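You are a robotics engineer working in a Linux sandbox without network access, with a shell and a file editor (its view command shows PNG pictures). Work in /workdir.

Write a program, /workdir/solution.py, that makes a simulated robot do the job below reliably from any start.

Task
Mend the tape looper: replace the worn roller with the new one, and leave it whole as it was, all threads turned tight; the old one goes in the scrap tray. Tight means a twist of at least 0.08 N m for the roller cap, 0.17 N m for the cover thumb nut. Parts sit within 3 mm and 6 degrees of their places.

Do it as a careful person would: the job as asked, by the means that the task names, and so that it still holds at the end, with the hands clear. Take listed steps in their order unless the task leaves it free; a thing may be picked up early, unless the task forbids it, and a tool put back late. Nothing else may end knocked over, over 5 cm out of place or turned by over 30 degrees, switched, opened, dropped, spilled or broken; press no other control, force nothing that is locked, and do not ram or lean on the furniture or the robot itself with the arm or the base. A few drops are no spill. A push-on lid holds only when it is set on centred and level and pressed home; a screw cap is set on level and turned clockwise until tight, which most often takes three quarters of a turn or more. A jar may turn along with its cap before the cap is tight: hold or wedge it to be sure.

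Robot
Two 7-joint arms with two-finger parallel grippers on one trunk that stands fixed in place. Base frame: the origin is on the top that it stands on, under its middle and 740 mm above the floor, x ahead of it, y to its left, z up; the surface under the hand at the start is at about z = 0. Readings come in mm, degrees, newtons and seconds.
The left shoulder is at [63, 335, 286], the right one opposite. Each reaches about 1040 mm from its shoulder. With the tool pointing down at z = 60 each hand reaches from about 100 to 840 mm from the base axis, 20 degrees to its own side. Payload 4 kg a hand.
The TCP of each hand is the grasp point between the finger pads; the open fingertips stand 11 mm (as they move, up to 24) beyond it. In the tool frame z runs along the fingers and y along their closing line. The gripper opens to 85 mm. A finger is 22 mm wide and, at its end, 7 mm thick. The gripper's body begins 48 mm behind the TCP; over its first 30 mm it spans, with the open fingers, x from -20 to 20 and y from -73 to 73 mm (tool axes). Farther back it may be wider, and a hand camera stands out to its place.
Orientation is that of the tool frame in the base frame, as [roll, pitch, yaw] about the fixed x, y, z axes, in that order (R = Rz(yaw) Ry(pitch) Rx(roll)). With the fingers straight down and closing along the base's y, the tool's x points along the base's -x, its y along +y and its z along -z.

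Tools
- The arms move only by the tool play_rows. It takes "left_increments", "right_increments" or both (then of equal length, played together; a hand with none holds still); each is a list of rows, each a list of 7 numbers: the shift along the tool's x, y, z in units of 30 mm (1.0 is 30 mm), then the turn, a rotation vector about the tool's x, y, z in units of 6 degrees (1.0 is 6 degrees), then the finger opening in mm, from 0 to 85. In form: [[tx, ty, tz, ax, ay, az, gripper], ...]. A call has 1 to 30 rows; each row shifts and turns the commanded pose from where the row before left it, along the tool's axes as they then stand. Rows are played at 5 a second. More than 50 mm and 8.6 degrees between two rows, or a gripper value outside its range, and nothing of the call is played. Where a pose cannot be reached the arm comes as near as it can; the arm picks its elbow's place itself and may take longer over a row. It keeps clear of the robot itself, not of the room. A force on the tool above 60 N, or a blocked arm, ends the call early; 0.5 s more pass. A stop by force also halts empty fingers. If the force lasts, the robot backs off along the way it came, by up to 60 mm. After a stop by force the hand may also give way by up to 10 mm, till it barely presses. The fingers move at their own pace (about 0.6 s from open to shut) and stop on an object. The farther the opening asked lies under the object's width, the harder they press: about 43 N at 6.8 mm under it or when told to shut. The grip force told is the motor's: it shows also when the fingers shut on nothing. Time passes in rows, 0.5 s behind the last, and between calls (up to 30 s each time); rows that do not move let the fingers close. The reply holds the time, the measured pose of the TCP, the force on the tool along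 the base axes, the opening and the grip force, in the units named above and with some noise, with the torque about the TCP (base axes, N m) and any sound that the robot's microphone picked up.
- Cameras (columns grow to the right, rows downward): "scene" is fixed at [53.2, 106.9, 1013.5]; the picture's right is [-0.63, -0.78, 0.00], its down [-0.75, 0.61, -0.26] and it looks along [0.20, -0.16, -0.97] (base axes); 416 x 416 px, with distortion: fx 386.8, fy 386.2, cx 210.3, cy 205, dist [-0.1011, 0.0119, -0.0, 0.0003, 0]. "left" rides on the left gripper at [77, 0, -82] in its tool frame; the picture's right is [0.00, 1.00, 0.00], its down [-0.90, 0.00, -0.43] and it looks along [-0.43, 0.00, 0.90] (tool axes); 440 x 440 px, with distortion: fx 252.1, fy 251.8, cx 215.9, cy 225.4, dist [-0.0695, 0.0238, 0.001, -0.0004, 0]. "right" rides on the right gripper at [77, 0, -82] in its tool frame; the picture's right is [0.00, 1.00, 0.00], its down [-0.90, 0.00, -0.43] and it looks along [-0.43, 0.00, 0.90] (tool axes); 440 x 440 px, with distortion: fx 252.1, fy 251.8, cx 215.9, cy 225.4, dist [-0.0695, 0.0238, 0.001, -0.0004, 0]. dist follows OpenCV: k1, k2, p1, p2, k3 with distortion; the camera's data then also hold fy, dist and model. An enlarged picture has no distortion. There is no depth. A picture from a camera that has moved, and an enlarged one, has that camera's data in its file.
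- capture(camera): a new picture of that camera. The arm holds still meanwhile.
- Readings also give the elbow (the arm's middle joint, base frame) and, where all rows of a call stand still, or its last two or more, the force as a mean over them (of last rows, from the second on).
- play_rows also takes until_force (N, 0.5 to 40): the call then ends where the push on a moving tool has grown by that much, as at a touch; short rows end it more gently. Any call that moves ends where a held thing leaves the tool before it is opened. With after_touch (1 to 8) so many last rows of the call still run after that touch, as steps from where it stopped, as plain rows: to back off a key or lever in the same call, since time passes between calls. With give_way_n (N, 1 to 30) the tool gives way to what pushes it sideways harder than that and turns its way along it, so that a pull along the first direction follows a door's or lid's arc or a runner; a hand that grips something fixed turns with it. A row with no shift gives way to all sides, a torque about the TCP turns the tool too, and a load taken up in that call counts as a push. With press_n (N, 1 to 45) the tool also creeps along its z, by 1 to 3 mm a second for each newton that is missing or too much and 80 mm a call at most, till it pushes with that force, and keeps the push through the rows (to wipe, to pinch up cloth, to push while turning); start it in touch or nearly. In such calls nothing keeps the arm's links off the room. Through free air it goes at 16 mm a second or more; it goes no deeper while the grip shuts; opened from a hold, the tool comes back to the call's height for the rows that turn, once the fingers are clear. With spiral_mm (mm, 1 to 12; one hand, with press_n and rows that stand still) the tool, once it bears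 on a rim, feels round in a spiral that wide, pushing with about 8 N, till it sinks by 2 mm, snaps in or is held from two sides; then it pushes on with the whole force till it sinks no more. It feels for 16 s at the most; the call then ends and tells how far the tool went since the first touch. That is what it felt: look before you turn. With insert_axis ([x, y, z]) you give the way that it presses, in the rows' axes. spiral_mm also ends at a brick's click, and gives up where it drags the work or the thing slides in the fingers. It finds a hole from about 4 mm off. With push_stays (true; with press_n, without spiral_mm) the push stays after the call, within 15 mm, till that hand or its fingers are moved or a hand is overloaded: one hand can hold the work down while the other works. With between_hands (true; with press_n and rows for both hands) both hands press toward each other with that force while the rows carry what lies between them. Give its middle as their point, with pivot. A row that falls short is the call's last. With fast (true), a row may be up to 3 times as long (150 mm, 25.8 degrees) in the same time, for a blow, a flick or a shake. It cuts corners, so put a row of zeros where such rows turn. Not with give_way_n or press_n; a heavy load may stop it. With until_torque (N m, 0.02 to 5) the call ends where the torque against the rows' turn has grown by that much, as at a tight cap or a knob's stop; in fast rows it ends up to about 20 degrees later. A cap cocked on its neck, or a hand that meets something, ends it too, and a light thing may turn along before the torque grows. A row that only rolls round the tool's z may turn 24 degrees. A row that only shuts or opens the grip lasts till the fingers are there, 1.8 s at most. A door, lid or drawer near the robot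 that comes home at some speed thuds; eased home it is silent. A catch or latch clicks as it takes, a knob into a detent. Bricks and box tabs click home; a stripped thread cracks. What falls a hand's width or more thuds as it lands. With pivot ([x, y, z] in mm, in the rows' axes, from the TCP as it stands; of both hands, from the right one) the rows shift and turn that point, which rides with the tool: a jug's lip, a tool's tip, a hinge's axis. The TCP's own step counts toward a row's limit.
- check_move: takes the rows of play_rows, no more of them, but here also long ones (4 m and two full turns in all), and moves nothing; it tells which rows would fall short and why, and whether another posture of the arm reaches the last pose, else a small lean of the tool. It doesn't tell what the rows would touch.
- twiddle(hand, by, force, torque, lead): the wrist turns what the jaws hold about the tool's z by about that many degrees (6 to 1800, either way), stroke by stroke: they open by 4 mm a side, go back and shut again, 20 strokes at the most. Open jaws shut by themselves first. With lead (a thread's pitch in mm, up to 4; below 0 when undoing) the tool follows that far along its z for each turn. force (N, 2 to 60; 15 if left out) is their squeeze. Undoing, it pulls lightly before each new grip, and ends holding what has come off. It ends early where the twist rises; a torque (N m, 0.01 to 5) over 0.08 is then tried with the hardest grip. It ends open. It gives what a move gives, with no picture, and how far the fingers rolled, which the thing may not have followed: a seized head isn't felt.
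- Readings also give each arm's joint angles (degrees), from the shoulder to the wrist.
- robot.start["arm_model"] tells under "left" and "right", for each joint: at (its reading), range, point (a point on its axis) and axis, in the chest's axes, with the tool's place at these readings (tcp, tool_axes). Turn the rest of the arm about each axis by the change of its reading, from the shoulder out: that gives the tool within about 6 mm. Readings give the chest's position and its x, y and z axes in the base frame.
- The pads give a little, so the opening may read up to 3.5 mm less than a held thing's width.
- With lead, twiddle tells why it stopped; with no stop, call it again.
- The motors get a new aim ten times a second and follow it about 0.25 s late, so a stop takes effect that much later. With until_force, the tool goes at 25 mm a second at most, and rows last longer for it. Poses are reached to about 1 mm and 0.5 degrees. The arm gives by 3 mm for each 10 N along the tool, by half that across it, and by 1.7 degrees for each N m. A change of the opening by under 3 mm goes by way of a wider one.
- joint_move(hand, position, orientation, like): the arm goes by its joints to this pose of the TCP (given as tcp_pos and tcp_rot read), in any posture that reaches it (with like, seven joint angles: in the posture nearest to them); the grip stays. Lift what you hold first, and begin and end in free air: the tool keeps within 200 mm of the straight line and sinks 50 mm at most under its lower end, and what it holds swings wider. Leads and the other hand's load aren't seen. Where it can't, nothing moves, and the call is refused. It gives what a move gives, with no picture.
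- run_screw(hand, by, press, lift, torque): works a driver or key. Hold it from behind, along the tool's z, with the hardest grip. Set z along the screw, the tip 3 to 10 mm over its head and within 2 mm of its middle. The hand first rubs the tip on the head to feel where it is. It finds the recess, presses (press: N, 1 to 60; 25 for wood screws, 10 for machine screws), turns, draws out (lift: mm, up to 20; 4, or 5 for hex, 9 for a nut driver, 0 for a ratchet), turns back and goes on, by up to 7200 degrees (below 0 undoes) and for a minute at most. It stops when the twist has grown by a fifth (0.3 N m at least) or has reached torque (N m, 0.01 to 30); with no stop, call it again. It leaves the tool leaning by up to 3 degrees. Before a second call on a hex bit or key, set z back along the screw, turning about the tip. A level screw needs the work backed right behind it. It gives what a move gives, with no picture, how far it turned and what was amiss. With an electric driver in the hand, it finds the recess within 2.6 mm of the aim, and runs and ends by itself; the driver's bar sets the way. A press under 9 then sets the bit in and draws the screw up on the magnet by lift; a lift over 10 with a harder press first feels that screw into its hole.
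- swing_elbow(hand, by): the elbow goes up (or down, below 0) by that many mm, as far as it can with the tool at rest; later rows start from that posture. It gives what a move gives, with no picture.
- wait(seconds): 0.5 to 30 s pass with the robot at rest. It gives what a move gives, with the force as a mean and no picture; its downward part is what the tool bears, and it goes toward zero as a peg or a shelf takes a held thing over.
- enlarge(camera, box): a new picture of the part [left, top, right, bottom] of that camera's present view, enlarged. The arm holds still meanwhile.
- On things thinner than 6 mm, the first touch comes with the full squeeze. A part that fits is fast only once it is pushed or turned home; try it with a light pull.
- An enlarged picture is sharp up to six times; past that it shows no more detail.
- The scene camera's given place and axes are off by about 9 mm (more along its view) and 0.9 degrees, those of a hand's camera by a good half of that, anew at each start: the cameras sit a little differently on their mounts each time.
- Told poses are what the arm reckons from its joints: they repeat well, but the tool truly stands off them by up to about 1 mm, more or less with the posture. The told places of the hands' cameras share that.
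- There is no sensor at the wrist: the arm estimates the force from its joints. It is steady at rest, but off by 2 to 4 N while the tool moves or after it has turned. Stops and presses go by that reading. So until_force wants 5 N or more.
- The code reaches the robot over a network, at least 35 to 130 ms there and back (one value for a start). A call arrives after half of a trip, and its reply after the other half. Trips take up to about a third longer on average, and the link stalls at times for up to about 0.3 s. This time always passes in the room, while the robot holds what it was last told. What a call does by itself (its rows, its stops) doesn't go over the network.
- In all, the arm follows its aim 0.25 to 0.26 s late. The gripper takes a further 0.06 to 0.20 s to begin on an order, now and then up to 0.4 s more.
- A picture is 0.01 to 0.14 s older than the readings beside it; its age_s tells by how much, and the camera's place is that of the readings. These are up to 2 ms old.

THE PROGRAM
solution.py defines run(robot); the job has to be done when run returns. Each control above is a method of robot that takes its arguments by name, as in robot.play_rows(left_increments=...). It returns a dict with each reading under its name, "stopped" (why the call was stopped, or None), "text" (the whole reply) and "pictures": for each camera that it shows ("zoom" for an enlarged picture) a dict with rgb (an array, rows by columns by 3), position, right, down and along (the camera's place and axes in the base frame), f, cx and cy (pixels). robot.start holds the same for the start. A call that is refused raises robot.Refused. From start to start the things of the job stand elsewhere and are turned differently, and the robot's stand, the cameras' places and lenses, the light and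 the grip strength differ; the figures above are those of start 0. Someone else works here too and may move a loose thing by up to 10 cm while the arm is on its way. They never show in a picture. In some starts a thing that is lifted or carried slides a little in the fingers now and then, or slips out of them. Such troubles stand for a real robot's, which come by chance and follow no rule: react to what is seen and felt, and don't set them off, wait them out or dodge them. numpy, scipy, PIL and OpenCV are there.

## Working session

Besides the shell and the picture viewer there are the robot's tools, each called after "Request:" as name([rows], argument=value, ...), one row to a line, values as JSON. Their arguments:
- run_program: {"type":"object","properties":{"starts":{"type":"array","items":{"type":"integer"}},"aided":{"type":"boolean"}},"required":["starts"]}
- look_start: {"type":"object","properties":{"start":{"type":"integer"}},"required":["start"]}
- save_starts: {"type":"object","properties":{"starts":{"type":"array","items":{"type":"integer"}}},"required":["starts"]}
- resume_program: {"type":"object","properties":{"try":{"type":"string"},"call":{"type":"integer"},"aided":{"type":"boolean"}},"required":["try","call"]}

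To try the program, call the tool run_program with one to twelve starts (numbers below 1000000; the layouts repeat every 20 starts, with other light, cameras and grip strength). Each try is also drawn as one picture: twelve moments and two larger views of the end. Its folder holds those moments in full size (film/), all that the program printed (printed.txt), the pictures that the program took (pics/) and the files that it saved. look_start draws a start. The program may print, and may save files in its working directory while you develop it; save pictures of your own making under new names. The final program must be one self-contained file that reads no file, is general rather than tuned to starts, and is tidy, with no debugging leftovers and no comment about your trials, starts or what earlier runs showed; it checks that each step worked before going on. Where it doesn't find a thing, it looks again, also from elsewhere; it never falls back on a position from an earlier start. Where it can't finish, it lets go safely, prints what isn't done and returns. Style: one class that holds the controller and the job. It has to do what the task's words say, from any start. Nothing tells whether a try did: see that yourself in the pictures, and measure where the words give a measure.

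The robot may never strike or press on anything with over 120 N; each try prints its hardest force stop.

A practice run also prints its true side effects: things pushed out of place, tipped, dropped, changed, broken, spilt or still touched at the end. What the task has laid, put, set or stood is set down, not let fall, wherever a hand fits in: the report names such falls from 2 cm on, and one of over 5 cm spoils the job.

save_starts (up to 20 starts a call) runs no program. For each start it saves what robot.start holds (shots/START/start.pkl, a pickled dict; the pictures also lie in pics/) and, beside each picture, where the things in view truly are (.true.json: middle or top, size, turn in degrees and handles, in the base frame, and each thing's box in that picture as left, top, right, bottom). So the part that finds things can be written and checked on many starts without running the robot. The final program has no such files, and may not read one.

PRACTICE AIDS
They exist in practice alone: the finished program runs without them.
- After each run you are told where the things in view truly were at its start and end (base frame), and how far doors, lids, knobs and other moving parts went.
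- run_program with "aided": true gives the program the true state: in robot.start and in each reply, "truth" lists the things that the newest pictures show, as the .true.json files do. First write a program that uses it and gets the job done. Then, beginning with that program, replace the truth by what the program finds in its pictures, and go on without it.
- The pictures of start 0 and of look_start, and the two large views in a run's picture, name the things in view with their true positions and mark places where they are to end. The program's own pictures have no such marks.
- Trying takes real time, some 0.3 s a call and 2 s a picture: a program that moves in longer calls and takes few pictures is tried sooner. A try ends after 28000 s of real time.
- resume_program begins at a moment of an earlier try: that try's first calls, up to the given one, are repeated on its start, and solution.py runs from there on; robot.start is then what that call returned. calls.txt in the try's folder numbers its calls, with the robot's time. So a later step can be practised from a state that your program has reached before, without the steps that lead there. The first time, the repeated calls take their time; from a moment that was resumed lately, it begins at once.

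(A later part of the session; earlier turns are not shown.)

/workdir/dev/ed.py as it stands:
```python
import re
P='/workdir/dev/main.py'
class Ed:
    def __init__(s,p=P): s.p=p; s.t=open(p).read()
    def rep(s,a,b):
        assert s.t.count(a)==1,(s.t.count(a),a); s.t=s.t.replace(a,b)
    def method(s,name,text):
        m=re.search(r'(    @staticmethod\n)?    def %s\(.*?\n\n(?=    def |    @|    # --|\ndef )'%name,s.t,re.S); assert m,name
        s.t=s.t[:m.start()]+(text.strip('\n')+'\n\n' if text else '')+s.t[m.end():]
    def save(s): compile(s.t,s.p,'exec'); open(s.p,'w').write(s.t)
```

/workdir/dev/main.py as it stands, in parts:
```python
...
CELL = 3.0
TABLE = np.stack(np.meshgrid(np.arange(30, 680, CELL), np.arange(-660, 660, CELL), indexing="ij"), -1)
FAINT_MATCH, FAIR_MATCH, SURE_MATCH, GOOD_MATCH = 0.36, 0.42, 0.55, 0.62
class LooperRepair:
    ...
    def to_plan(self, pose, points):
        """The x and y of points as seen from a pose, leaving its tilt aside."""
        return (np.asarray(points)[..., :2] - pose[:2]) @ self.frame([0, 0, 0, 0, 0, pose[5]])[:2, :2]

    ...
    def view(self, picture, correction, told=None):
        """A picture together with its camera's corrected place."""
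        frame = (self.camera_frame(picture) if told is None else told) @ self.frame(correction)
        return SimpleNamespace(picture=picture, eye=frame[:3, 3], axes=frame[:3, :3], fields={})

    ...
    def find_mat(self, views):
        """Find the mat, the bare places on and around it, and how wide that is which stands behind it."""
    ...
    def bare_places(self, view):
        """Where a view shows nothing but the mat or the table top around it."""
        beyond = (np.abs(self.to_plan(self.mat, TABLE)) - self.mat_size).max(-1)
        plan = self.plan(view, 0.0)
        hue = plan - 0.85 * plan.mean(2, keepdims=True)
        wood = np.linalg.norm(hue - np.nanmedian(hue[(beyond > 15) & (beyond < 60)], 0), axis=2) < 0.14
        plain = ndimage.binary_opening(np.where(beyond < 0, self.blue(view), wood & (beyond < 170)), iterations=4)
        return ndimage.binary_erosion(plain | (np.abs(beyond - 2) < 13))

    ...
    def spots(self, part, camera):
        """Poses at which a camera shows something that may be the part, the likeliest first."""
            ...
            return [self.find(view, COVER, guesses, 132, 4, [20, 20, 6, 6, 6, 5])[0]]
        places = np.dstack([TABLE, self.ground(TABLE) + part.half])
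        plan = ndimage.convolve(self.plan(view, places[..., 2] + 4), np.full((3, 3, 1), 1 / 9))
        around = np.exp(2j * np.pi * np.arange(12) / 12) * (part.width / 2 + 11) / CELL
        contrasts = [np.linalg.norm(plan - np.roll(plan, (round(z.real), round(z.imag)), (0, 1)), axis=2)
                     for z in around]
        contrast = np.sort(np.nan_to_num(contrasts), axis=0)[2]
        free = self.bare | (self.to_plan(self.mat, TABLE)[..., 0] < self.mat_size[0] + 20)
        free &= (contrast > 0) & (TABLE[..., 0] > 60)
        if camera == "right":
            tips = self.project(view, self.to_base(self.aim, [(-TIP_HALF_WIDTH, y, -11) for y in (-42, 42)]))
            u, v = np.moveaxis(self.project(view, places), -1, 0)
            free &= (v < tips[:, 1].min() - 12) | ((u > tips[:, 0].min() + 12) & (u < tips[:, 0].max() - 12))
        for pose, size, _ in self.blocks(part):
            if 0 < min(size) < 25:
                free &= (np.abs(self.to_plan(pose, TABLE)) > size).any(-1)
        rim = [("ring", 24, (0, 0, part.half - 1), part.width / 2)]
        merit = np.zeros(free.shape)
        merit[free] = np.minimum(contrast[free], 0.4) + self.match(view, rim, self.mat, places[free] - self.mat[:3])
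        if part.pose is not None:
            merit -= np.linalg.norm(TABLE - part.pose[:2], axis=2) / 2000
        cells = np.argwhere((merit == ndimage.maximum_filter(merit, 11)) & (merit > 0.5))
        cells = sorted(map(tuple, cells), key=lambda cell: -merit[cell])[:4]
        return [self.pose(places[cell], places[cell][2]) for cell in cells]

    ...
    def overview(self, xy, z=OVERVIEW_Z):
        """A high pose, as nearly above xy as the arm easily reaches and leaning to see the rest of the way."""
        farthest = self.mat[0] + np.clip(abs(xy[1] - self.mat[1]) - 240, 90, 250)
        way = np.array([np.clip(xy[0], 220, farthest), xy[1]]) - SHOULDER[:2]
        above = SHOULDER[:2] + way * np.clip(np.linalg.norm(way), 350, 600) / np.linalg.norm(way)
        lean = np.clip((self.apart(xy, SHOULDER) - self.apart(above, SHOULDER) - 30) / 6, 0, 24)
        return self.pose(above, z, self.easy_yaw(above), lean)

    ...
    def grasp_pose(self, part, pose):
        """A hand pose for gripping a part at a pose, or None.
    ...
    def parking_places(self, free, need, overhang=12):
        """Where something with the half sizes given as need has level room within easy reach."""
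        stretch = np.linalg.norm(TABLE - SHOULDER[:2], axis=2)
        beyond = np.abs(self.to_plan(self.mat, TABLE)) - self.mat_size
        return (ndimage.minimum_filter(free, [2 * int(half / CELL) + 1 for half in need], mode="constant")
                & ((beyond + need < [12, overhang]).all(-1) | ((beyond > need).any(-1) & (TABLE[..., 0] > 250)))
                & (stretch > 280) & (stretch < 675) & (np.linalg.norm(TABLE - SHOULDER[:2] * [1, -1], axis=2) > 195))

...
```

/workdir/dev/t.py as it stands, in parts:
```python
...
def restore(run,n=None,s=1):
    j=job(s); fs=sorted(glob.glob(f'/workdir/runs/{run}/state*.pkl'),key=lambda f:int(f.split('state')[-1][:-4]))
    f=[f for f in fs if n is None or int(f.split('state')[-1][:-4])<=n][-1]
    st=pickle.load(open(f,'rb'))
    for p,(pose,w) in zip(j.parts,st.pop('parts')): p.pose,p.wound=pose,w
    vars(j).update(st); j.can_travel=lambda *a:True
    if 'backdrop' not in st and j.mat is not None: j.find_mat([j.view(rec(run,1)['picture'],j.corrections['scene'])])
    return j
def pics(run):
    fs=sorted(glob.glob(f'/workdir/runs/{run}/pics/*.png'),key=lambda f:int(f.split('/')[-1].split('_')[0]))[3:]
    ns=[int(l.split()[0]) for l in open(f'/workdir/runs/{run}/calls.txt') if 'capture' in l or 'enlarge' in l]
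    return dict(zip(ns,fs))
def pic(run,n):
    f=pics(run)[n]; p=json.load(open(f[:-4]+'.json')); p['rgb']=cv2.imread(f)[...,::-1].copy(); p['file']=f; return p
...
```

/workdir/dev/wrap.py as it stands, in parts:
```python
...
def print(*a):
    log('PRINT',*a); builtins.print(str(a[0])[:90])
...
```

```bash
cd /workdir; cat dev/around.sh; for s in 55 56 60 63; do echo == $s; n=$(grep -n "PRINT Setback: the right thumb nut left" runs/026_start$s/log.txt | head -1 | cut -d: -f1); sed -n "$((n-4)),$((n-1))p" runs/026_start$s/log.txt | sed 's/ J \[.*//' | cut -c1-190; done
```

```text
#!/bin/bash
# around.sh run nth-PRINT before after
n=$(grep -n "^PRINT" /workdir/runs/$1/log.txt | sed -n "${2}p" | cut -d: -f1)
sed -n "$((n-$3)),$((n+$4))p" /workdir/runs/$1/log.txt | grep -v -E "FIND .* make_out" | sed -E 's/guess \[[^]]*\] //; s/ +/ /g; s/\[ /[/g; s/ w[0-9]+//; s/ cpu [0-9.]+//; s/, /,/g; s/CALL //; s/[a-z_\/]*(pick_up|fetch_square)\///; s/position=.*like=/like=/' | if [ -z "$J" ]; then sed -E 's/ J \[[^]]*\]//'; else cat; fi | cut -c1-${W:-170}
== 55
102 CALL take_off/fetch/pick_up/unscrew/move until_force=7 t 191.4 w369 [ 270.1 -154.2  142.3    0.    -0.1    5.9] F [0.5, -1.0, -2.4] Tz -0.21 g 24.8 36.4
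103 CALL take_off/fetch/pick_up/move until_force=10 t 192.9 w372 [ 270.1 -154.2  157.6    0.    -0.1    5.9] F [-1.3, 1.5, 1.4] Tz -0.07 g 24.8 36.6
105 CALL take_off/park/rise/glide/move  t 194.1 w374 [ 269.6 -154.5  169.     0.    -0.1    5.9] F [-0.9, -1.0, 0.5] Tz -0.11 g 24.8 36.5
109 CALL take_off/park/set_down/travel/glide/move  t 198.8 w383 [ 374.8 -266.8  168.5    0.2    0.2 -123.1] F [-3.2, -0.4, 9.6] Tz -0.08 g 0.0 30.8
== 56
450 CALL fit/fetch_square/fetch/pick_up/descend/settle/move  t 701.6 w1210 [ 389.6 -291.9   36.9   -0.1    0.2 -134.9] F [0.2, -1.1, -0.6] Tz 0.06 g 35.1 0.1
451 CALL fit/fetch_square/fetch/pick_up/descend/settle/move  t 702.6 w1211 [ 389.2 -291.    36.9   -0.1    0.2 -134.9] F [0.5, -1.5, -0.3] Tz 0.07 g 35.1 0.2
452 CALL fit/fetch_square/fetch/pick_up/grip/fingers  t 703.8 w1212 [ 389.2 -291.    36.8   -0.1    0.2 -134.9] F [0.4, -1.6, -0.4] Tz 0.07 g 24.3 34.3
453 CALL fit/fetch_square/fetch/pick_up/move until_force=10 t 705.7 w1215 [ 389.5 -290.7   64.7   -0.1    0.2 -134.9] F [-0.1, 1.4, 1.2] Tz -0.1 g 0.0 25.4
== 60
432 FIND 62 sight_held NUT 1 guess [ 366.2 -223.9   44.2] -> [ 365.8  -223.78   44.42    0.46    0.55   -0.1 ] score 0.85 cpu 0.1 
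432 FIND 63 sight_held NUT 35 guess [ 366.2 -223.9   35.2] -> [ 365.83 -223.74   44.48    0.61    0.65   -0.1 ] score 0.85 cpu 0.1 
432 HELD right thumb nut [  0.42   0.   -19.38   0.21  -0.11 134.8 ] -> [  0.62  -0.4  -19.18  -0.62  -0.26 134.8 ]
434 CALL fit/sight_post/travel/glide/move  t 740.4 w1254 [ 365.8 -223.6  168.6    0.3    0.  -134.8] F [0.9, 0.5, 0.0] Tz -0.17 g 0.0 27.5
== 63
94 CALL take_off/fetch/pick_up/unscrew/move until_force=7 t 185.8 w357 [219.9  -4.  141.4   0.3  -0.1  29.3] F [0.7, -0.8, -0.1] Tz -0.07 g 24.8 34.8
95 CALL take_off/fetch/pick_up/move until_force=10 t 187.3 w359 [220.6  -4.  156.6   0.3  -0.1  29.3] F [-2.2, 0.4, 0.2] Tz 0.08 g 24.8 34.6
97 CALL take_off/park/rise/glide/move  t 188.3 w361 [220.   -4.  168.   -0.1  -0.   29.3] F [-2.2, 1.6, 0.1] Tz 0.03 g 24.8 35.0
101 CALL take_off/park/set_down/travel/glide/move  t 194.3 w373 [ 385.8 -209.5  167.6    0.3   -0.1 -128.9] F [2.8, -7.0, -7.8] Tz 0.41 g 0.0 29.8
```

```bash
cd /workdir/dev; cp main.py main_v6.py; cat > e_tmp.py <<'E'
from ed import *
e=Ed()
e.rep("np.arange(30, 680, CELL)","np.arange(30, 780, CELL)")
e.rep("wood & (beyond < 170))","wood & (beyond < 290))")
e.rep("""                & ((beyond + need < [12, overhang]).all(-1) | ((beyond > need).any(-1) & (TABLE[..., 0] > 250)))
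                & (stretch > 280)""","""                & ((beyond + need < [12, overhang]).all(-1) | beside)
                & (stretch > 280)""")
e.rep("""        beyond = np.abs(self.to_plan(self.mat, TABLE)) - self.mat_size
        return (ndimage""","""        beyond = np.abs(self.to_plan(self.mat, TABLE)) - self.mat_size
        beside = (beyond > need).any(-1) & (beyond + need < 170).all(-1) & (TABLE[..., 0] > 250)
        return (ndimage""")
e.save()
E
python e_tmp.py; rm e_tmp.py; grep -n "capture" ../runs/026_start48/calls.txt | head -5
cat > a_tmp.py <<'E'
from t import *
run='026_start48'
j=restore(run,300)
ns=sorted(pics(run))[:4]; print(ns)
views=[j.view(pic(run,n),j.corrections['right']) for n in ns[1:]]
old=j.mat.copy(); ob=j.backdrop; j.find_mat(views); print(old,j.mat,j.mat_size,ob[0],j.backdrop[0])
cv2.imwrite('/tmp/m.png',cv2.resize((j.bare[::-1,::-1]*255).astype(np.uint8),None,fx=2,fy=2))
j.new.pose=np.array([597,-407,7.6,0,0,0.])
for n,cam,aim in ((358,'right',[560,-400,300,0,0,-160]),(364,'scene',None)):
    v=j.view(pic(run,n),j.corrections[cam]); j.look=lambda *a,**k:v
    if aim: j.aim=j.overview(j.new.pose)
    print(j.spots(j.new,cam))
E
python a_tmp.py; rm a_tmp.py
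```

```text
5:5 10.6 s capture
8:8 13.2 s capture
11:11 15.5 s capture
14:14 17.6 s capture
17:17 28.4 s capture
[5, 8, 11, 14]
[340.5 -69.    0.   -0.    0.    0. ] [340.5 -69.    0.   -0.    0.    0. ] [160.5 396. ] (array([651., -75.,   0.,  -0.,   0.,   0.]), (142, np.float64(239.0)), 60) (array([651., -75.,   0.,  -0.,   0.,   0.]), (142, np.float64(239.0)), 60)
[array([ 402. , -348. ,   20.6,   -0. ,    0. ,    0. ]), array([ 393. , -186. ,   65.6,   -0. ,    0. ,    0. ]), array([ 570. , -303. ,    7.6,   -0. ,    0. ,    0. ])]
[array([ 408. , -192. ,   16.6,   -0. ,    0. ,    0. ]), array([ 240. , -555. ,    7.6,   -0. ,    0. ,    0. ]), array([ 237. , -504. ,    7.6,   -0. ,    0. ,    0. ]), array([ 402. , -345. ,   20.6,   -0. ,    0. ,    0. ])]
```

View /tmp/m.png

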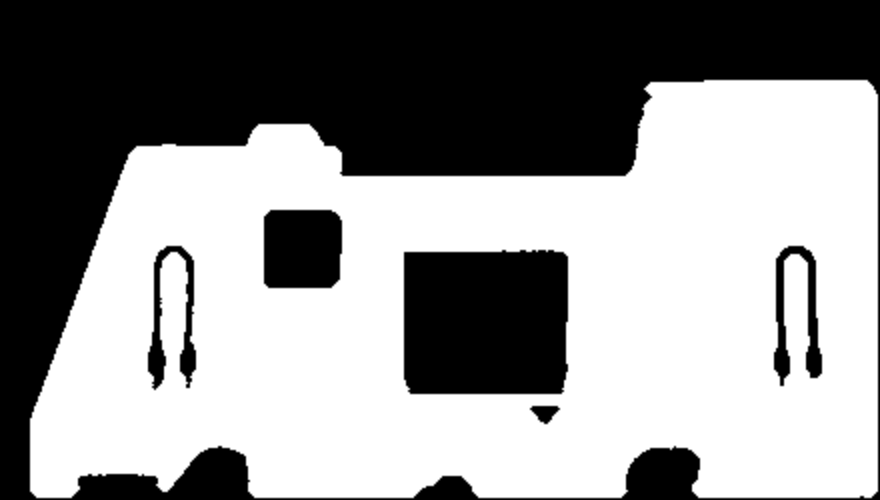

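```bash
cd /workdir/dev; cat > e_tmp.py <<'E'
from ed import *
e=Ed()
e.rep("""        free &= (contrast > 0) & (TABLE[..., 0] > 60)""","""        free |= ndimage.binary_dilation(self.bare_places(view), iterations=10)
        free &= (contrast > 0) & (TABLE[..., 0] > 60)""")
e.save()
E
python e_tmp.py; rm e_tmp.py
cat > a_tmp.py <<'E'
from t import *
run='026_start48'
j=restore(run,300)
ns=sorted(pics(run))[:4]; print(ns)
views=[j.view(pic(run,n),j.corrections['right']) for n in ns[1:]]
j.find_mat(views)
j.new.pose=np.array([597,-407,7.6,0,0,0.])
for n,cam,aim in ((358,'right',[560,-400,300,0,0,-160]),(364,'scene',None)):
    v=j.view(pic(run,n),j.corrections[cam]); j.look=lambda *a,**k:v
    if aim: j.aim=j.overview(j.new.pose)
    t=time.time(); print(j.spots(j.new,cam), time.time()-t)
p=np.array([674,-467,7.6,0,0,0.]); print(j.grasp_pose(j.new,p))
E
python a_tmp.py; rm a_tmp.py
```

```text
[5, 8, 11, 14]
[array([ 672. , -465. ,    7.6,   -0. ,    0. ,    0. ]), array([ 726. , -438. ,    7.6,   -0. ,    0. ,    0. ]), array([ 402. , -348. ,   20.6,   -0. ,    0. ,    0. ]), array([ 393. , -186. ,   65.6,   -0. ,    0. ,    0. ])] 0.20899415016174316
[array([ 672. , -465. ,    7.6,   -0. ,    0. ,    0. ]), array([ 726. , -390. ,    7.6,   -0. ,    0. ,    0. ]), array([ 408. , -192. ,   16.6,   -0. ,    0. ,    0. ]), array([ 240. , -555. ,    7.6,   -0. ,    0. ,    0. ])] 0.31082892417907715
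[ 674.  -467.    26.6   -0.     0.  -150. ]
```

```bash
cd /workdir; sed -i 's/key=lambda cell: -merit\[cell\])\[:4\]/key=lambda cell: -merit[cell])[:5]/' dev/main.py; sed -n '112,518p;656,739p' dev/main.py
```

```text
    @staticmethod
    def pose(xy, z, yaw=0.0, lean=0.0):
        """A pose that leans about its own y axis."""
        turn = np.radians(yaw)
        return np.array([xy[0], xy[1], z, -lean * np.sin(turn), lean * np.cos(turn), yaw])

    @staticmethod
    def frame(pose):
        matrix = np.eye(4)
        matrix[:3, :3] = (Rotation.from_rotvec([pose[3], pose[4], 0], degrees=True)
                          * Rotation.from_rotvec([0, 0, pose[5]], degrees=True)).as_matrix()
        matrix[:3, 3] = pose[:3]
        return matrix

    def pose_of(self, frame, near_yaw=0.0):
        x, y, z = frame[:3, 2]
        tilt = np.array([-y, x]) * np.degrees(np.arctan2(np.hypot(x, y), z)) / max(np.hypot(x, y), 1e-12)
        spin = self.frame([0, 0, 0, *tilt, 0]).T @ frame
        yaw = np.degrees(np.arctan2(spin[1, 0], spin[0, 0]))
        return np.array([*frame[:3, 3], *tilt, near_yaw + self.wrap(yaw - near_yaw)])

    @staticmethod
    def wrap(angle, period=360.0):
        return (angle + period / 2) % period - period / 2

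    @staticmethod
    def raised(pose, by):
        return pose + [0, 0, by, 0, 0, 0]

    @staticmethod
    def tilt(pose):
        return float(np.hypot(pose[3], pose[4]))

    def compose(self, pose, local, near_yaw=0.0):
        return self.pose_of(self.frame(pose) @ self.frame(local), near_yaw)

    @staticmethod
    def apart(a, b):
        return float(np.hypot(a[0] - b[0], a[1] - b[1]))

    def to_base(self, pose, points):
        frame = self.frame(pose)
        return np.asarray(points) @ frame[:3, :3].T + frame[:3, 3]

    def to_plan(self, pose, points):
        """The x and y of points as seen from a pose, leaving its tilt aside."""
        return (np.asarray(points)[..., :2] - pose[:2]) @ self.frame([0, 0, 0, 0, 0, pose[5]])[:2, :2]

    # ------------------------------------------------------------------ arm

    def hand(self, side="right"):
        """The measured pose of a hand, with a yaw that tells which way round the wrist has turned."""
        frame = np.eye(4)
        frame[:3, :3] = Rotation.from_euler("xyz", self.state[f"{side}_tcp_rot"], degrees=True).as_matrix()
        frame[:3, 3] = self.state[f"{side}_tcp_pos"]
        return self.pose_of(frame @ TOOL_AXES, self.easy_yaw(frame[:2, 3]) + self.state[f"{side}_joint angles"][6] - 30)

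    @staticmethod
    def easy_yaw(xy):
        """The yaw at which the wrist, above xy, is in the middle of its range."""
        return float(np.clip(np.degrees(np.arctan2(xy[1] - SHOULDER[1], xy[0] - SHOULDER[0])) - 150, -150, -60))

    def rows(self, poses):
        """The rows that lead through the given poses."""
        tools = [self.frame(pose) @ TOOL_AXES for pose in poses]
        steps = [np.linalg.inv(a) @ b for a, b in zip(tools, tools[1:])]
        return [np.r_[step[:3, 3] / 30, Rotation.from_matrix(step[:3, :3]).as_rotvec(degrees=True) / 6,
                      self.opening].round(6).tolist() for step in steps]

    def play(self, rows, **options):
        """Play rows on the right arm and tell why it stopped, if it did."""
        for first in range(0, len(rows), 30):
            self.state = self.robot.play_rows(right_increments=rows[first:first + 30], **options)
            self.check_hold()
            if "out of reach" in self.state["text"]:
                self.aim = self.hand()
                raise RuntimeError("the arm fell short of its aim")
            if self.state["stopped"]:
                break
        return self.state["stopped"]

    def check_hold(self):
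        part = self.held
        if part and (self.state["right_opening"] < part.across - 6 or "left the tool" in self.state["text"]):
            self.aim, self.held, last = self.hand(), None, self.held_pose(part)
            on_post = self.apart(last, self.seat(part)) < 4
            height = part.seat + PITCH * part.turns if on_post else self.ground(last, part) + part.half
            part.pose, part.dropped = self.pose(last, height, last[5]), True
            raise RuntimeError(f"the {part.name} left the fingers")

    def move(self, goal, step=40.0, pause=0, until_force=None):
        """Go straight to a pose. With until_force, tell whether a touch ended the move."""
        start, goal = self.aim, np.array(goal, float)
        span = goal - start
        poses, turn_step = [start], 8.4
        if abs(span[5]) > 20 and np.linalg.norm(span[:3]) < 4 and self.tilt(span) < 4:
            poses, turn_step = [start, np.r_[goal[:2], start[2], goal[3:5], start[5]]], 23.5
        rest = goal - poses[-1]
        count = max(np.linalg.norm(rest[:3]) / step, (abs(rest[5]) + self.tilt(rest)) / turn_step, 1)
        poses += list(np.linspace(poses[-1], goal, int(np.ceil(count)) + 1)[1:]) + [goal] * pause
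        self.aim = goal
        stopped = self.play(self.rows(poses), **({"until_force": until_force} if until_force else {}))
        if stopped and not until_force:
            self.aim = self.hand()
            raise RuntimeError(f"the arm was stopped ({stopped})")
        if stopped:
            self.aim = start + span * ((self.hand() - start)[:3] @ span[:3]) / max(span[:3] @ span[:3], 1e-6)
        return bool(stopped)

    def settle(self, goal, step=20.0):
        """Reach a pose as closely as the arm's steps of 1 mm and 0.5 degrees allow."""
        grain = np.array([1, 1, 1, 0.5, 0.5, 0.5])
        self.move(goal, step, pause=1)
        for _ in range(2):
            error = self.pose_of(self.frame(self.hand()), goal[5]) - goal
            off = np.abs(error) > [0.58, 0.58, 0.8, 0.45, 0.45, 0.35]
            if not off.any():
                break
            self.aim = self.aim + off * np.round(error / grain) * grain
            self.move(goal, step, pause=1)

    def route(self, goal):
        """The corners of a way to a pose that passes over everything on the mat and keeps within reach."""
        ways = [[self.raised(pose, max(0.0, height - pose[2])) for pose in (self.aim, goal)]
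                for height in (TRAVEL_Z, 215, 260, 305)]
        return [*next((way for way in ways if all(map(self.in_reach, np.linspace(*way, 9)))), ways[0]), goal]

    def glide(self, goal):
        """Move through free air, in stages where the hand's tilt changes much, keeping the elbow up."""
        for stage in np.linspace(self.aim, goal, 2 + int(self.tilt(goal - self.aim) / 25))[1:]:
            self.move(stage, 25.0 if self.held else 40.0, pause=1)
            sag = self.highest_elbow(stage)[2] - self.state["right_elbow"][2]
            at_ease = stage[2] > 130 and abs(stage[5] - self.easy_yaw(stage)) < 50
            if sag > 60 and (at_ease or self.tilt(stage) > 10):
                self.state = self.robot.swing_elbow(hand="right", by=float(sag) - 10)

    def travel(self, goal):
        if self.apart(self.aim, goal) > 30 and (self.twisted() or not self.can_travel(goal)):
            self.retreat()
        for corner in self.route(goal):
            if np.abs(corner - self.aim).max() > 0.01:
                self.glide(corner)

    def twisted(self):
        """Whether the arm has wound itself up toward the ends of its joints."""
        joints = np.array(self.state["right_joint angles"])
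        return (np.abs(joints[::2]) > [135, 135, 105, 168]).any() or (joints[1] < 0 and abs(joints[2]) > 60)

    def retreat(self, side="right"):
        """Raise a hand and take its arm, by the joints, to its resting place and usual posture."""
        for _ in range(3):
            low = self.hand(side)
            rise = RIGHT_REST[2] - low[2]
            rows = self.rows(np.linspace(low, self.raised(low, rise), 2 + int(abs(rise) / 30)))
            self.state = self.robot.play_rows(**{f"{side}_increments": rows})
            self.aim = self.hand()
            self.check_hold()
            if self.hand(side)[2] > TRAVEL_Z + 50:
                break
            self.state = self.robot.swing_elbow(hand=side, by=150)
        else:
            raise RuntimeError(f"the {side} hand does not come up")
        if side == "left":
            return self.joint_move(self.frame(LEFT_REST) @ TOOL_AXES, side)
        try:
            self.joint_move(self.frame(RIGHT_REST) @ TOOL_AXES, like=WORK_POSTURE)
        except self.robot.Refused:
            self.unwind()

    def unwind(self):
        """Take the arm to its usual posture in short moves; a wrist bent the wrong way rolls over while straight."""
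        way = [self.state["right_joint angles"], WORK_POSTURE]
        roll, bend, spin = way[0][4:]
        if bend < 0:
            way[1:1] = [[*UNWIND_POSTURE, roll, -12, spin], [*UNWIND_POSTURE, 0, 12, 30]]
        for start, end in zip(way, way[1:]):
            for angles in np.linspace(start, end, 4)[1:]:
                self.joint_move(self.tool_at(angles), like=angles.tolist())
        self.joint_move(self.frame(RIGHT_REST) @ TOOL_AXES, like=WORK_POSTURE)

    def tool_at(self, angles):
        """The right tool's frame at the given joint angles."""
        arm = self.robot.start["arm_model"]["right"]
        frame = np.eye(4)
        frame[:3] = np.c_[np.transpose(arm["tool_axes"]), arm["tcp"]]
        for angle, at, point, axis in reversed(list(zip(angles, arm["at"], arm["point"], arm["axis"]))):
            turn = Rotation.from_rotvec(np.multiply(axis, angle - at), degrees=True).as_matrix()
            frame[:3] = np.c_[turn, point - turn @ point] @ frame
        frame[:3, 3] += self.state["chest position"]
        return frame

    def joint_move(self, tool, hand="right", **options):
        angles = Rotation.from_matrix(tool[:3, :3]).as_euler("xyz", degrees=True)
        self.state = self.robot.joint_move(hand=hand, position=tool[:3, 3].tolist(), orientation=angles.tolist(),
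                                           **options)
        self.aim = self.hand()

    def highest_elbow(self, hand):
        """Where the elbow is when it stands as high as a hand pose allows."""
        wrist = self.to_base(hand, WRIST) - SHOULDER
        span = np.linalg.norm(wrist)
        rise = (np.arcsin(wrist[2] / span)
                + np.arccos(min(1.0, (UPPER_ARM ** 2 + span ** 2 - FOREARM ** 2) / (2 * UPPER_ARM * span))))
        return SHOULDER + UPPER_ARM * np.r_[np.cos(rise) * wrist[:2] / np.hypot(*wrist[:2]), np.sin(rise)]

    def in_reach(self, hand):
        """Whether the arm can take a hand pose with its elbow up and its wrist over the table, not bent back."""
        wrist, elbow, axis = self.to_base(hand, WRIST), self.highest_elbow(hand), self.frame(hand)[:3, 2]
        across = np.cross([0, 0, 1], wrist - SHOULDER) / self.apart(wrist, SHOULDER)
        bend = axis @ np.cross(wrist - elbow, across) / FOREARM + 0.6 * abs(axis @ across)
        return (270 < np.linalg.norm(wrist - SHOULDER) < 715 and bend > 0.1
                and wrist[0] > min(130, hand[0] - 5) and wrist[1] > -620)

    def can_travel(self, goal, *onward):
        start, end, goal = self.route(goal)
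        poses = [self.aim, *np.linspace(start, end, 12), *np.linspace(end, goal, 5)[1:], *onward]
        return "fall short" not in self.robot.check_move(right_increments=self.rows(poses))["text"]

    def lower(self, touch_z, step=1.5, force=6.0):
        """Sink until something bears the hand, which is expected at touch_z; tell whether it did."""
        goal = self.raised(self.aim, touch_z - 6 - self.aim[2])
        for _ in range(4):
            before = self.aim[2]
            if not self.move(goal, step, until_force=force):
                return False
            if self.aim[2] < touch_z + 1.5 or before - self.aim[2] < 0.8:
                break
        return True

    def fingers(self, opening):
        self.opening = float(opening)
        self.play(self.rows([self.aim, self.aim]))

    def release(self, part, room=10.0):
        self.held = None
        self.fingers(part.across + room)

    def grip(self, part, squeeze=None):
        """Close on a part, by squeeze mm under its width or else as hard as the fingers can."""
        self.fingers(part.across - squeeze if squeeze else 0.0)
        if abs(self.state["right_opening"] - part.across) > 3.0 or self.state["right_grip_force"] < 2.0:
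            self.release(part)
            raise RuntimeError(f"the fingers did not close on the {part.name}")

    # ------------------------------------------------------------------ cameras

    @staticmethod
    def camera_frame(picture):
        frame = np.eye(4)
        frame[:3] = np.column_stack([picture[key] for key in ("right", "down", "along", "position")])
        return frame

    def view(self, picture, correction, told=None):
        """A picture together with its camera's corrected place."""
        frame = (self.camera_frame(picture) if told is None else told) @ self.frame(correction)
        return SimpleNamespace(picture=picture, eye=frame[:3, 3], axes=frame[:3, :3], fields={})

    def look(self, camera="right", at=None, radius=0.0):
        """Take a picture, enlarged to the given radius around a point if there is one."""
        correction, lens = self.corrections[camera], self.lenses[camera]
        if at is None:
            return self.view(self.robot.capture(camera=camera)["pictures"][camera], correction)
        whole = self.view(lens, correction, self.frame(self.hand()) @ self.mount if camera == "right" else None)
        size = lens["rgb"].shape[0]
        half = int(np.clip(radius * self.scale(whole, at), size / 12 + 1, size / 2 - 1))
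        u, v = np.clip(self.project(whole, at[:3]), half, size - 1 - half).astype(int).tolist()
        reply = self.robot.enlarge(camera=camera, box=[u - half, v - half, u + half, v + half])
        return self.view(reply["pictures"]["zoom"], correction)

    @staticmethod
    def scale(view, point):
        """Pixels per mm at a point."""
        return view.picture["f"] / max((point[:3] - view.eye) @ view.axes[:, 2], 30.0)

    @staticmethod
    def project(view, points):
        lens = view.picture
        local = (points - view.eye) @ view.axes
        depth = np.maximum(local[..., 2], 1.0)
        x, y = np.clip(local[..., 0] / depth, -1.5, 1.5), np.clip(local[..., 1] / depth, -1.5, 1.5)
        if lens.get("dist") is not None:
            k1, k2, p1, p2, k3 = lens["dist"]
            r2 = x * x + y * y
            gain = 1 + r2 * (k1 + r2 * (k2 + r2 * k3))
            x, y = (x * gain + 2 * p1 * x * y + p2 * (r2 + 2 * x * x),
                    y * gain + p1 * (r2 + 2 * y * y) + 2 * p2 * x * y)
        return np.stack([lens["cx"] + lens["f"] * x, lens["cy"] + lens.get("fy", lens["f"]) * y], -1)

    def colours(self, view, points):
        """The picture's colours at a grid of points; NaN outside it."""
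        pixels = self.project(view, points).astype(np.float32)
        return cv2.remap(view.picture["rgb"].astype(np.float32), pixels, None, cv2.INTER_LINEAR,
                         borderValue=(np.nan,) * 3)

    def plan(self, view, heights, grid=TABLE):
        """The picture redrawn from straight above, in log colours."""
        return np.log(self.colours(view, np.dstack([grid, np.broadcast_to(heights, grid.shape[:2])])) + 8)

    # ------------------------------------------------------------------ model fitting

    def outline(self, view, shape, pose):
        """Points and tangents, in the model's own frame, of the edges that a view shows."""
        eye = (view.eye - pose[:3]) @ self.frame(pose)[:3, :3]
        points, tangents = [], []
        for kind, count, centre, *size in shape:
            lines = []
            toward = np.arctan2(eye[1] - centre[1], eye[0] - centre[0])
            spread = np.arccos(min(0.9, size[0] / max(self.apart(eye, centre), 1e-6)))
            if kind == "box":
                corners = np.array([[1, 1, 0], [-1, 1, 0], [-1, -1, 0], [1, -1, 0]]) * [*size, 0]
                lines = [(a, b - a, count * (0.1 + 0.15 * np.linalg.norm(b - a) / sum(size)))
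                         for a, b in zip(corners, np.roll(corners, 1, 0))]
            elif kind == "sides":
                lines = [(size[0] * np.array([np.cos(a), np.sin(a), 0]), np.array([0, 0, -size[1]]), count / 2)
                         for a in (toward - spread, toward + spread)]
            else:
                ends = {"ring": (0, 2 * np.pi), "near": (-spread, spread), "far": (spread, 2 * np.pi - spread)}
                angles = toward + np.linspace(*ends[kind], 2 * count + 1)[1::2]
                points.append(centre + size[0] * np.c_[np.cos(angles), np.sin(angles), 0 * angles])
                tangents.append(np.c_[-np.sin(angles), np.cos(angles), 0 * angles])
            for first, along, samples in lines:
                points.append(centre + first + np.linspace(0.07, 0.93, int(samples))[:, None] * along)
                tangents.append(np.tile(along / np.linalg.norm(along), (int(samples), 1)))
        return np.vstack(points), np.vstack(tangents)

    def draw(self, view, shape, pose):
        """A model's edge points, their pixels and the normals of the edges there."""
        points, tangents = self.outline(view, shape, pose)
        pixels = self.project(view, self.to_base(pose, points))
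        along = self.project(view, self.to_base(pose, points + 0.1 * tangents)) - pixels
        return points, pixels, along[:, ::-1] * [1, -1] / (np.linalg.norm(along, axis=1, keepdims=True) + 1e-9)

    @staticmethod
    def smoothed(view, blur):
        return cv2.GaussianBlur(np.sqrt(view.picture["rgb"].astype(np.float32)), (0, 0), blur)

    def match(self, view, shape, pose, shifts=np.zeros((1, 3)), blur=1.2):
        """For each shift of a model, how well the picture's edges run along its own (-1 to 1).

        Each direction counts about alike, so that one straight edge makes no match.
        """
        if blur not in view.fields:
            image = self.smoothed(view, blur)
            slope = cv2.Sobel(image, -1, 1, 0) + 1j * cv2.Sobel(image, -1, 0, 1)
            power = (np.abs(slope) ** 2).sum(2)
            around = cv2.GaussianBlur(power, (0, 0), 3 * blur)
            view.fields[blur] = np.pad((slope ** 2).sum(2) / (power + 0.2 * around + 2 * np.median(power) + 1e-4), 1)
        field = view.fields[blur]
        points, _, normals = self.draw(view, shape, pose)
        pixels = self.project(view, self.to_base(pose, points) + shifts[:, None])
        index = np.clip(pixels + 1.5, 0, len(field) - 1).astype(int)
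        weights = 1 / (6 + ((normals @ normals.T) ** 8).sum(1))
        return np.average((field[index[..., 1], index[..., 0]] * (normals @ [1, -1j]) ** 2).real, 1, weights)

    def edges(self, view, shape, pose, reach):
        """Pair a model's points with the picture's edges that lie within reach pixels of them."""
        points, pixels, normals = self.draw(view, shape, pose)
        offsets = np.arange(-reach - 1, reach + 1.01, 0.25)
        probes = (pixels[:, None] + offsets[:, None] * normals[:, None]).astype(np.float32)
        image = self.smoothed(view, 1.0)
        profiles = cv2.remap(image, probes, None, cv2.INTER_LINEAR, borderMode=cv2.BORDER_REPLICATE)
        steep = np.linalg.norm(ndimage.gaussian_filter1d(profiles, 2, axis=1, order=1, mode="nearest"), axis=2)
        peaks = steep * (steep >= ndimage.maximum_filter1d(steep, 5, axis=1)) * (np.abs(offsets) < reach - 0.3)
        best = (np.sqrt(peaks) * np.exp(-0.7 * (offsets / reach) ** 2)).argmax(1)
        strength = peaks[np.arange(len(best)), best]
        inside = ((pixels > reach) & (pixels < len(image) - 1 - reach)).all(1)
        weights = inside * strength ** 2 / (strength ** 2 + 0.025 ** 2)
        return points, pixels + offsets[best, None] * normals, normals * weights[:, None]

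    def misfit(self, view, pose, edges):
        points, pixels, normals = edges
        return ((self.project(view, self.to_base(pose, points)) - pixels) * normals).sum(1)

    def refine(self, views, shape, pose, slack, reaches=(6, 4, 3)):
        """Fit a model to the edges near it; slack is how far each number of the pose may stray."""
        start = pose
        for reach in reaches:
            pairs = [(view, self.edges(view, shape, pose, reach)) for view in views]

            def errors(trial):
                off = np.concatenate([self.misfit(view, trial, edges) for view, edges in pairs])
                return np.r_[0.7 * np.sign(off) * np.sqrt(np.log1p((off / 0.7) ** 2)), (trial - start) / slack]

            pose = least_squares(errors, pose, method="lm", max_nfev=80).x
        return pose

    def find(self, view, shape, guesses, span, step, slack):
        """Search within span of each guessed pose; give the best fit and its match."""
        line = np.arange(-span, span + step / 2, step)
        shifts = np.array([(x, y, 0) for x in line for y in line])
        blur = round(max(1.2, 0.6 * step * self.scale(view, guesses[0])), 1)
        leads = []
        for guess in guesses:
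            scores = self.match(view, shape, guess, shifts, blur)
            tops = scores == ndimage.maximum_filter(scores.reshape(len(line), -1), 3).ravel()
            leads += [(scores[i], guess + np.r_[shifts[i], 0, 0, 0]) for i in np.argsort(-scores * tops)[:2]]
        leads.sort(key=lambda lead: -lead[0])
        fits = [self.refine([view], shape, pose, slack, (2 + 1.5 * blur, 2.5 + 0.5 * blur, 2.5))
                for _, pose in leads[:3]]
        scores = [self.match(view, shape, pose)[0] for pose in fits]
        return fits[int(np.argmax(scores))], max(scores)

    @staticmethod
    def variants(pose, heights=(0,), yaws=(0,)):
        return [pose + [0, 0, z, 0, 0, yaw] for z in heights for yaw in yaws]

        return self.pose(self.to_base(self.looper, part.post), part.seat, self.looper[5])

    def on_post(self, part):
        return part.pose is not None and self.apart(part.pose, self.seat(part)) < 4

    def calibrate_hand(self):
        """Find the hand camera's true place on the hand from views of both nuts from several sides."""
        sights = []

        def solve():
            def errors(x):
                places, strays = x[6:10].reshape(2, 2), x[10:].reshape(-1, 3)
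                off = [self.misfit(self.view(picture, x[:6]),
                                   self.pose(places[nut], self.nuts[nut].seat) + np.r_[strays[stand], 0, 0, 0], edges)
                       for stand, nut, picture, edges in sights]
                return np.r_[0.4 * np.concatenate(off), x[:3] / 6, x[3:6] / 0.6, x[10:] / 0.3]

            start = np.r_[self.corrections["right"], self.nuts[0].pose[:2], self.nuts[1].pose[:2],
                          np.zeros(3 * (sights[-1][0] + 1))]
            x = least_squares(errors, least_squares(errors, start, max_nfev=8).x, loss="soft_l1", max_nfev=8).x
            self.corrections["right"] = x[:6]
            self.place_looper(x[6:8], x[8:10])
            return np.abs(x[10:]).max()

        stands = [((0, 1), 235, -90), ((0, 1), 235, 90), ((1,), 168, 90), ((1,), 168, -90),
                  ((0,), 168, 70), ((0,), 168, -110)]
        for stand, (seen, height, turn) in enumerate(stands):
            heights = range(-18, 19, 6) if len(seen) == 2 else (-6, 0, 6)
            above = np.mean([self.seat(self.nuts[nut]) for nut in seen], 0)
            self.travel(self.pose(above, height, self.easy_yaw(above) + turn))
            if len(seen) == 2 and not self.track_looper(WHOLE, 55, heights, range(-6, 7, 2)):
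                raise RuntimeError("the hand camera does not show the looper")
            for nut in seen:
                guess = self.seat(self.nuts[nut])
                view = self.look(at=guess, radius=24 + 0.7 * max(heights))
                self.nuts[nut].pose, score = self.find(view, NUT, self.variants(guess, heights), 9, 0.6,
                                                       [5, 5, 5, 0.3, 0.3, 0.01])
                if score < FAIR_MATCH:
                    raise RuntimeError("a thumb nut was not made out")
                sights.append((stand, nut, view.picture, self.edges(view, NUT, self.nuts[nut].pose, 2.0)))
            if stand == 1:
                solve()
        if solve() > 1.5:
            raise RuntimeError("the views of the thumb nuts do not agree")

    def calibrate_scene(self, picture):
        """Correct the scene camera's place by where it shows the looper, if it shows it well."""
        guesses = self.variants(self.looper, (-15, 0, 15), (-2, 0, 2))
        pose, score = self.find(self.view(picture, np.zeros(6)), WHOLE, guesses, 70, 3.5, [20, 20, 10, 0.01, 0.01, 5])
        if score > FAIR_MATCH:
            told = self.camera_frame(picture)
            truly = self.frame(self.looper) @ np.linalg.inv(self.frame(pose)) @ told
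            self.corrections["scene"] = self.pose_of(np.linalg.inv(told) @ truly)

    def place_looper(self, right_stud, left_stud):
        dx, dy = left_stud[:2] - right_stud[:2]
        self.looper = self.pose((right_stud[:2] + left_stud[:2]) / 2, 0.0, np.degrees(np.arctan2(-dx, dy)))

    def sight_post(self, post, shape, turn=0.0):
        """Measure the top of a stud or of the pin from above, and move the looper's place with it."""
        for attempt in range(4):
            if attempt == 2:
                self.travel(self.pose(self.looper, OVERVIEW_Z, self.easy_yaw(self.looper)))
                self.track_looper()
            guess = self.pose(self.to_base(self.looper, post), post[2])
            self.travel(self.pose(guess, post[2] + 79, self.easy_yaw(guess) + self.wrap(turn - 70 * attempt, 240)))
            pose, score = self.find(self.look(at=self.raised(guess, -8), radius=22), shape, [guess], 5, 0.25,
                                    [3, 3, 0.05, 0.01, 0.01, 0.01])
            if score > FAIR_MATCH:
                self.looper[:2] += (pose - guess)[:2]
                return pose
        raise RuntimeError("a post of the looper was not made out")

    def sight_tray(self):
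        """See where the tray is now, and tell which camera shows it."""
        for attempt, y in enumerate((260, 0, -260)):
            place = self.to_base(self.mat, [0, y, 0]) if self.tray is None else self.tray
            self.travel(self.overview(place, OVERVIEW_Z if attempt or self.tray is None else 200))
            if self.find_tray(self.look()):
                return "right"
            self.travel(self.pose(self.to_base(self.mat, [60, -330, 0]), TRAVEL_Z, -130))
            if self.find_tray(self.look("scene")) and attempt:
                return "scene"
        raise RuntimeError("the scrap tray was not found")
```

```bash
cd /workdir; cp dev/main.py solution.py; awk 'length>120' solution.py | wc -l; python - <<'E'
import ast,re
src=open('/workdir/solution.py').read(); t=ast.parse(src)
names=[n.name for n in ast.walk(t) if isinstance(n,ast.FunctionDef)]+[x.id for n in t.body if isinstance(n,ast.Assign) for x in ast.walk(n.targets[0]) if isinstance(x,ast.Name)]
print([n for n in names if len(re.findall(r'\b'+n+r'\b',src))<2])
for f in ast.walk(t):
    if isinstance(f,ast.FunctionDef):
        st={x.id for x in ast.walk(f) if isinstance(x,ast.Name) and isinstance(x.ctx,ast.Store)}|{a.arg for a in f.args.args}
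        ld={x.id for x in ast.walk(f) if isinstance(x,ast.Name) and isinstance(x.ctx,ast.Load)}
        if st-ld-{'_'}: print(f.name,st-ld-{'_'})
E
grep -n "open(\|pickle\|import " solution.py
```

```text
0
['__init__']
8:from itertools import product
9:from types import SimpleNamespace
11:import cv2
12:import numpy as np
13:from scipy import ndimage
14:from scipy.optimize import least_squares
15:from scipy.spatial.transform import Rotation
```

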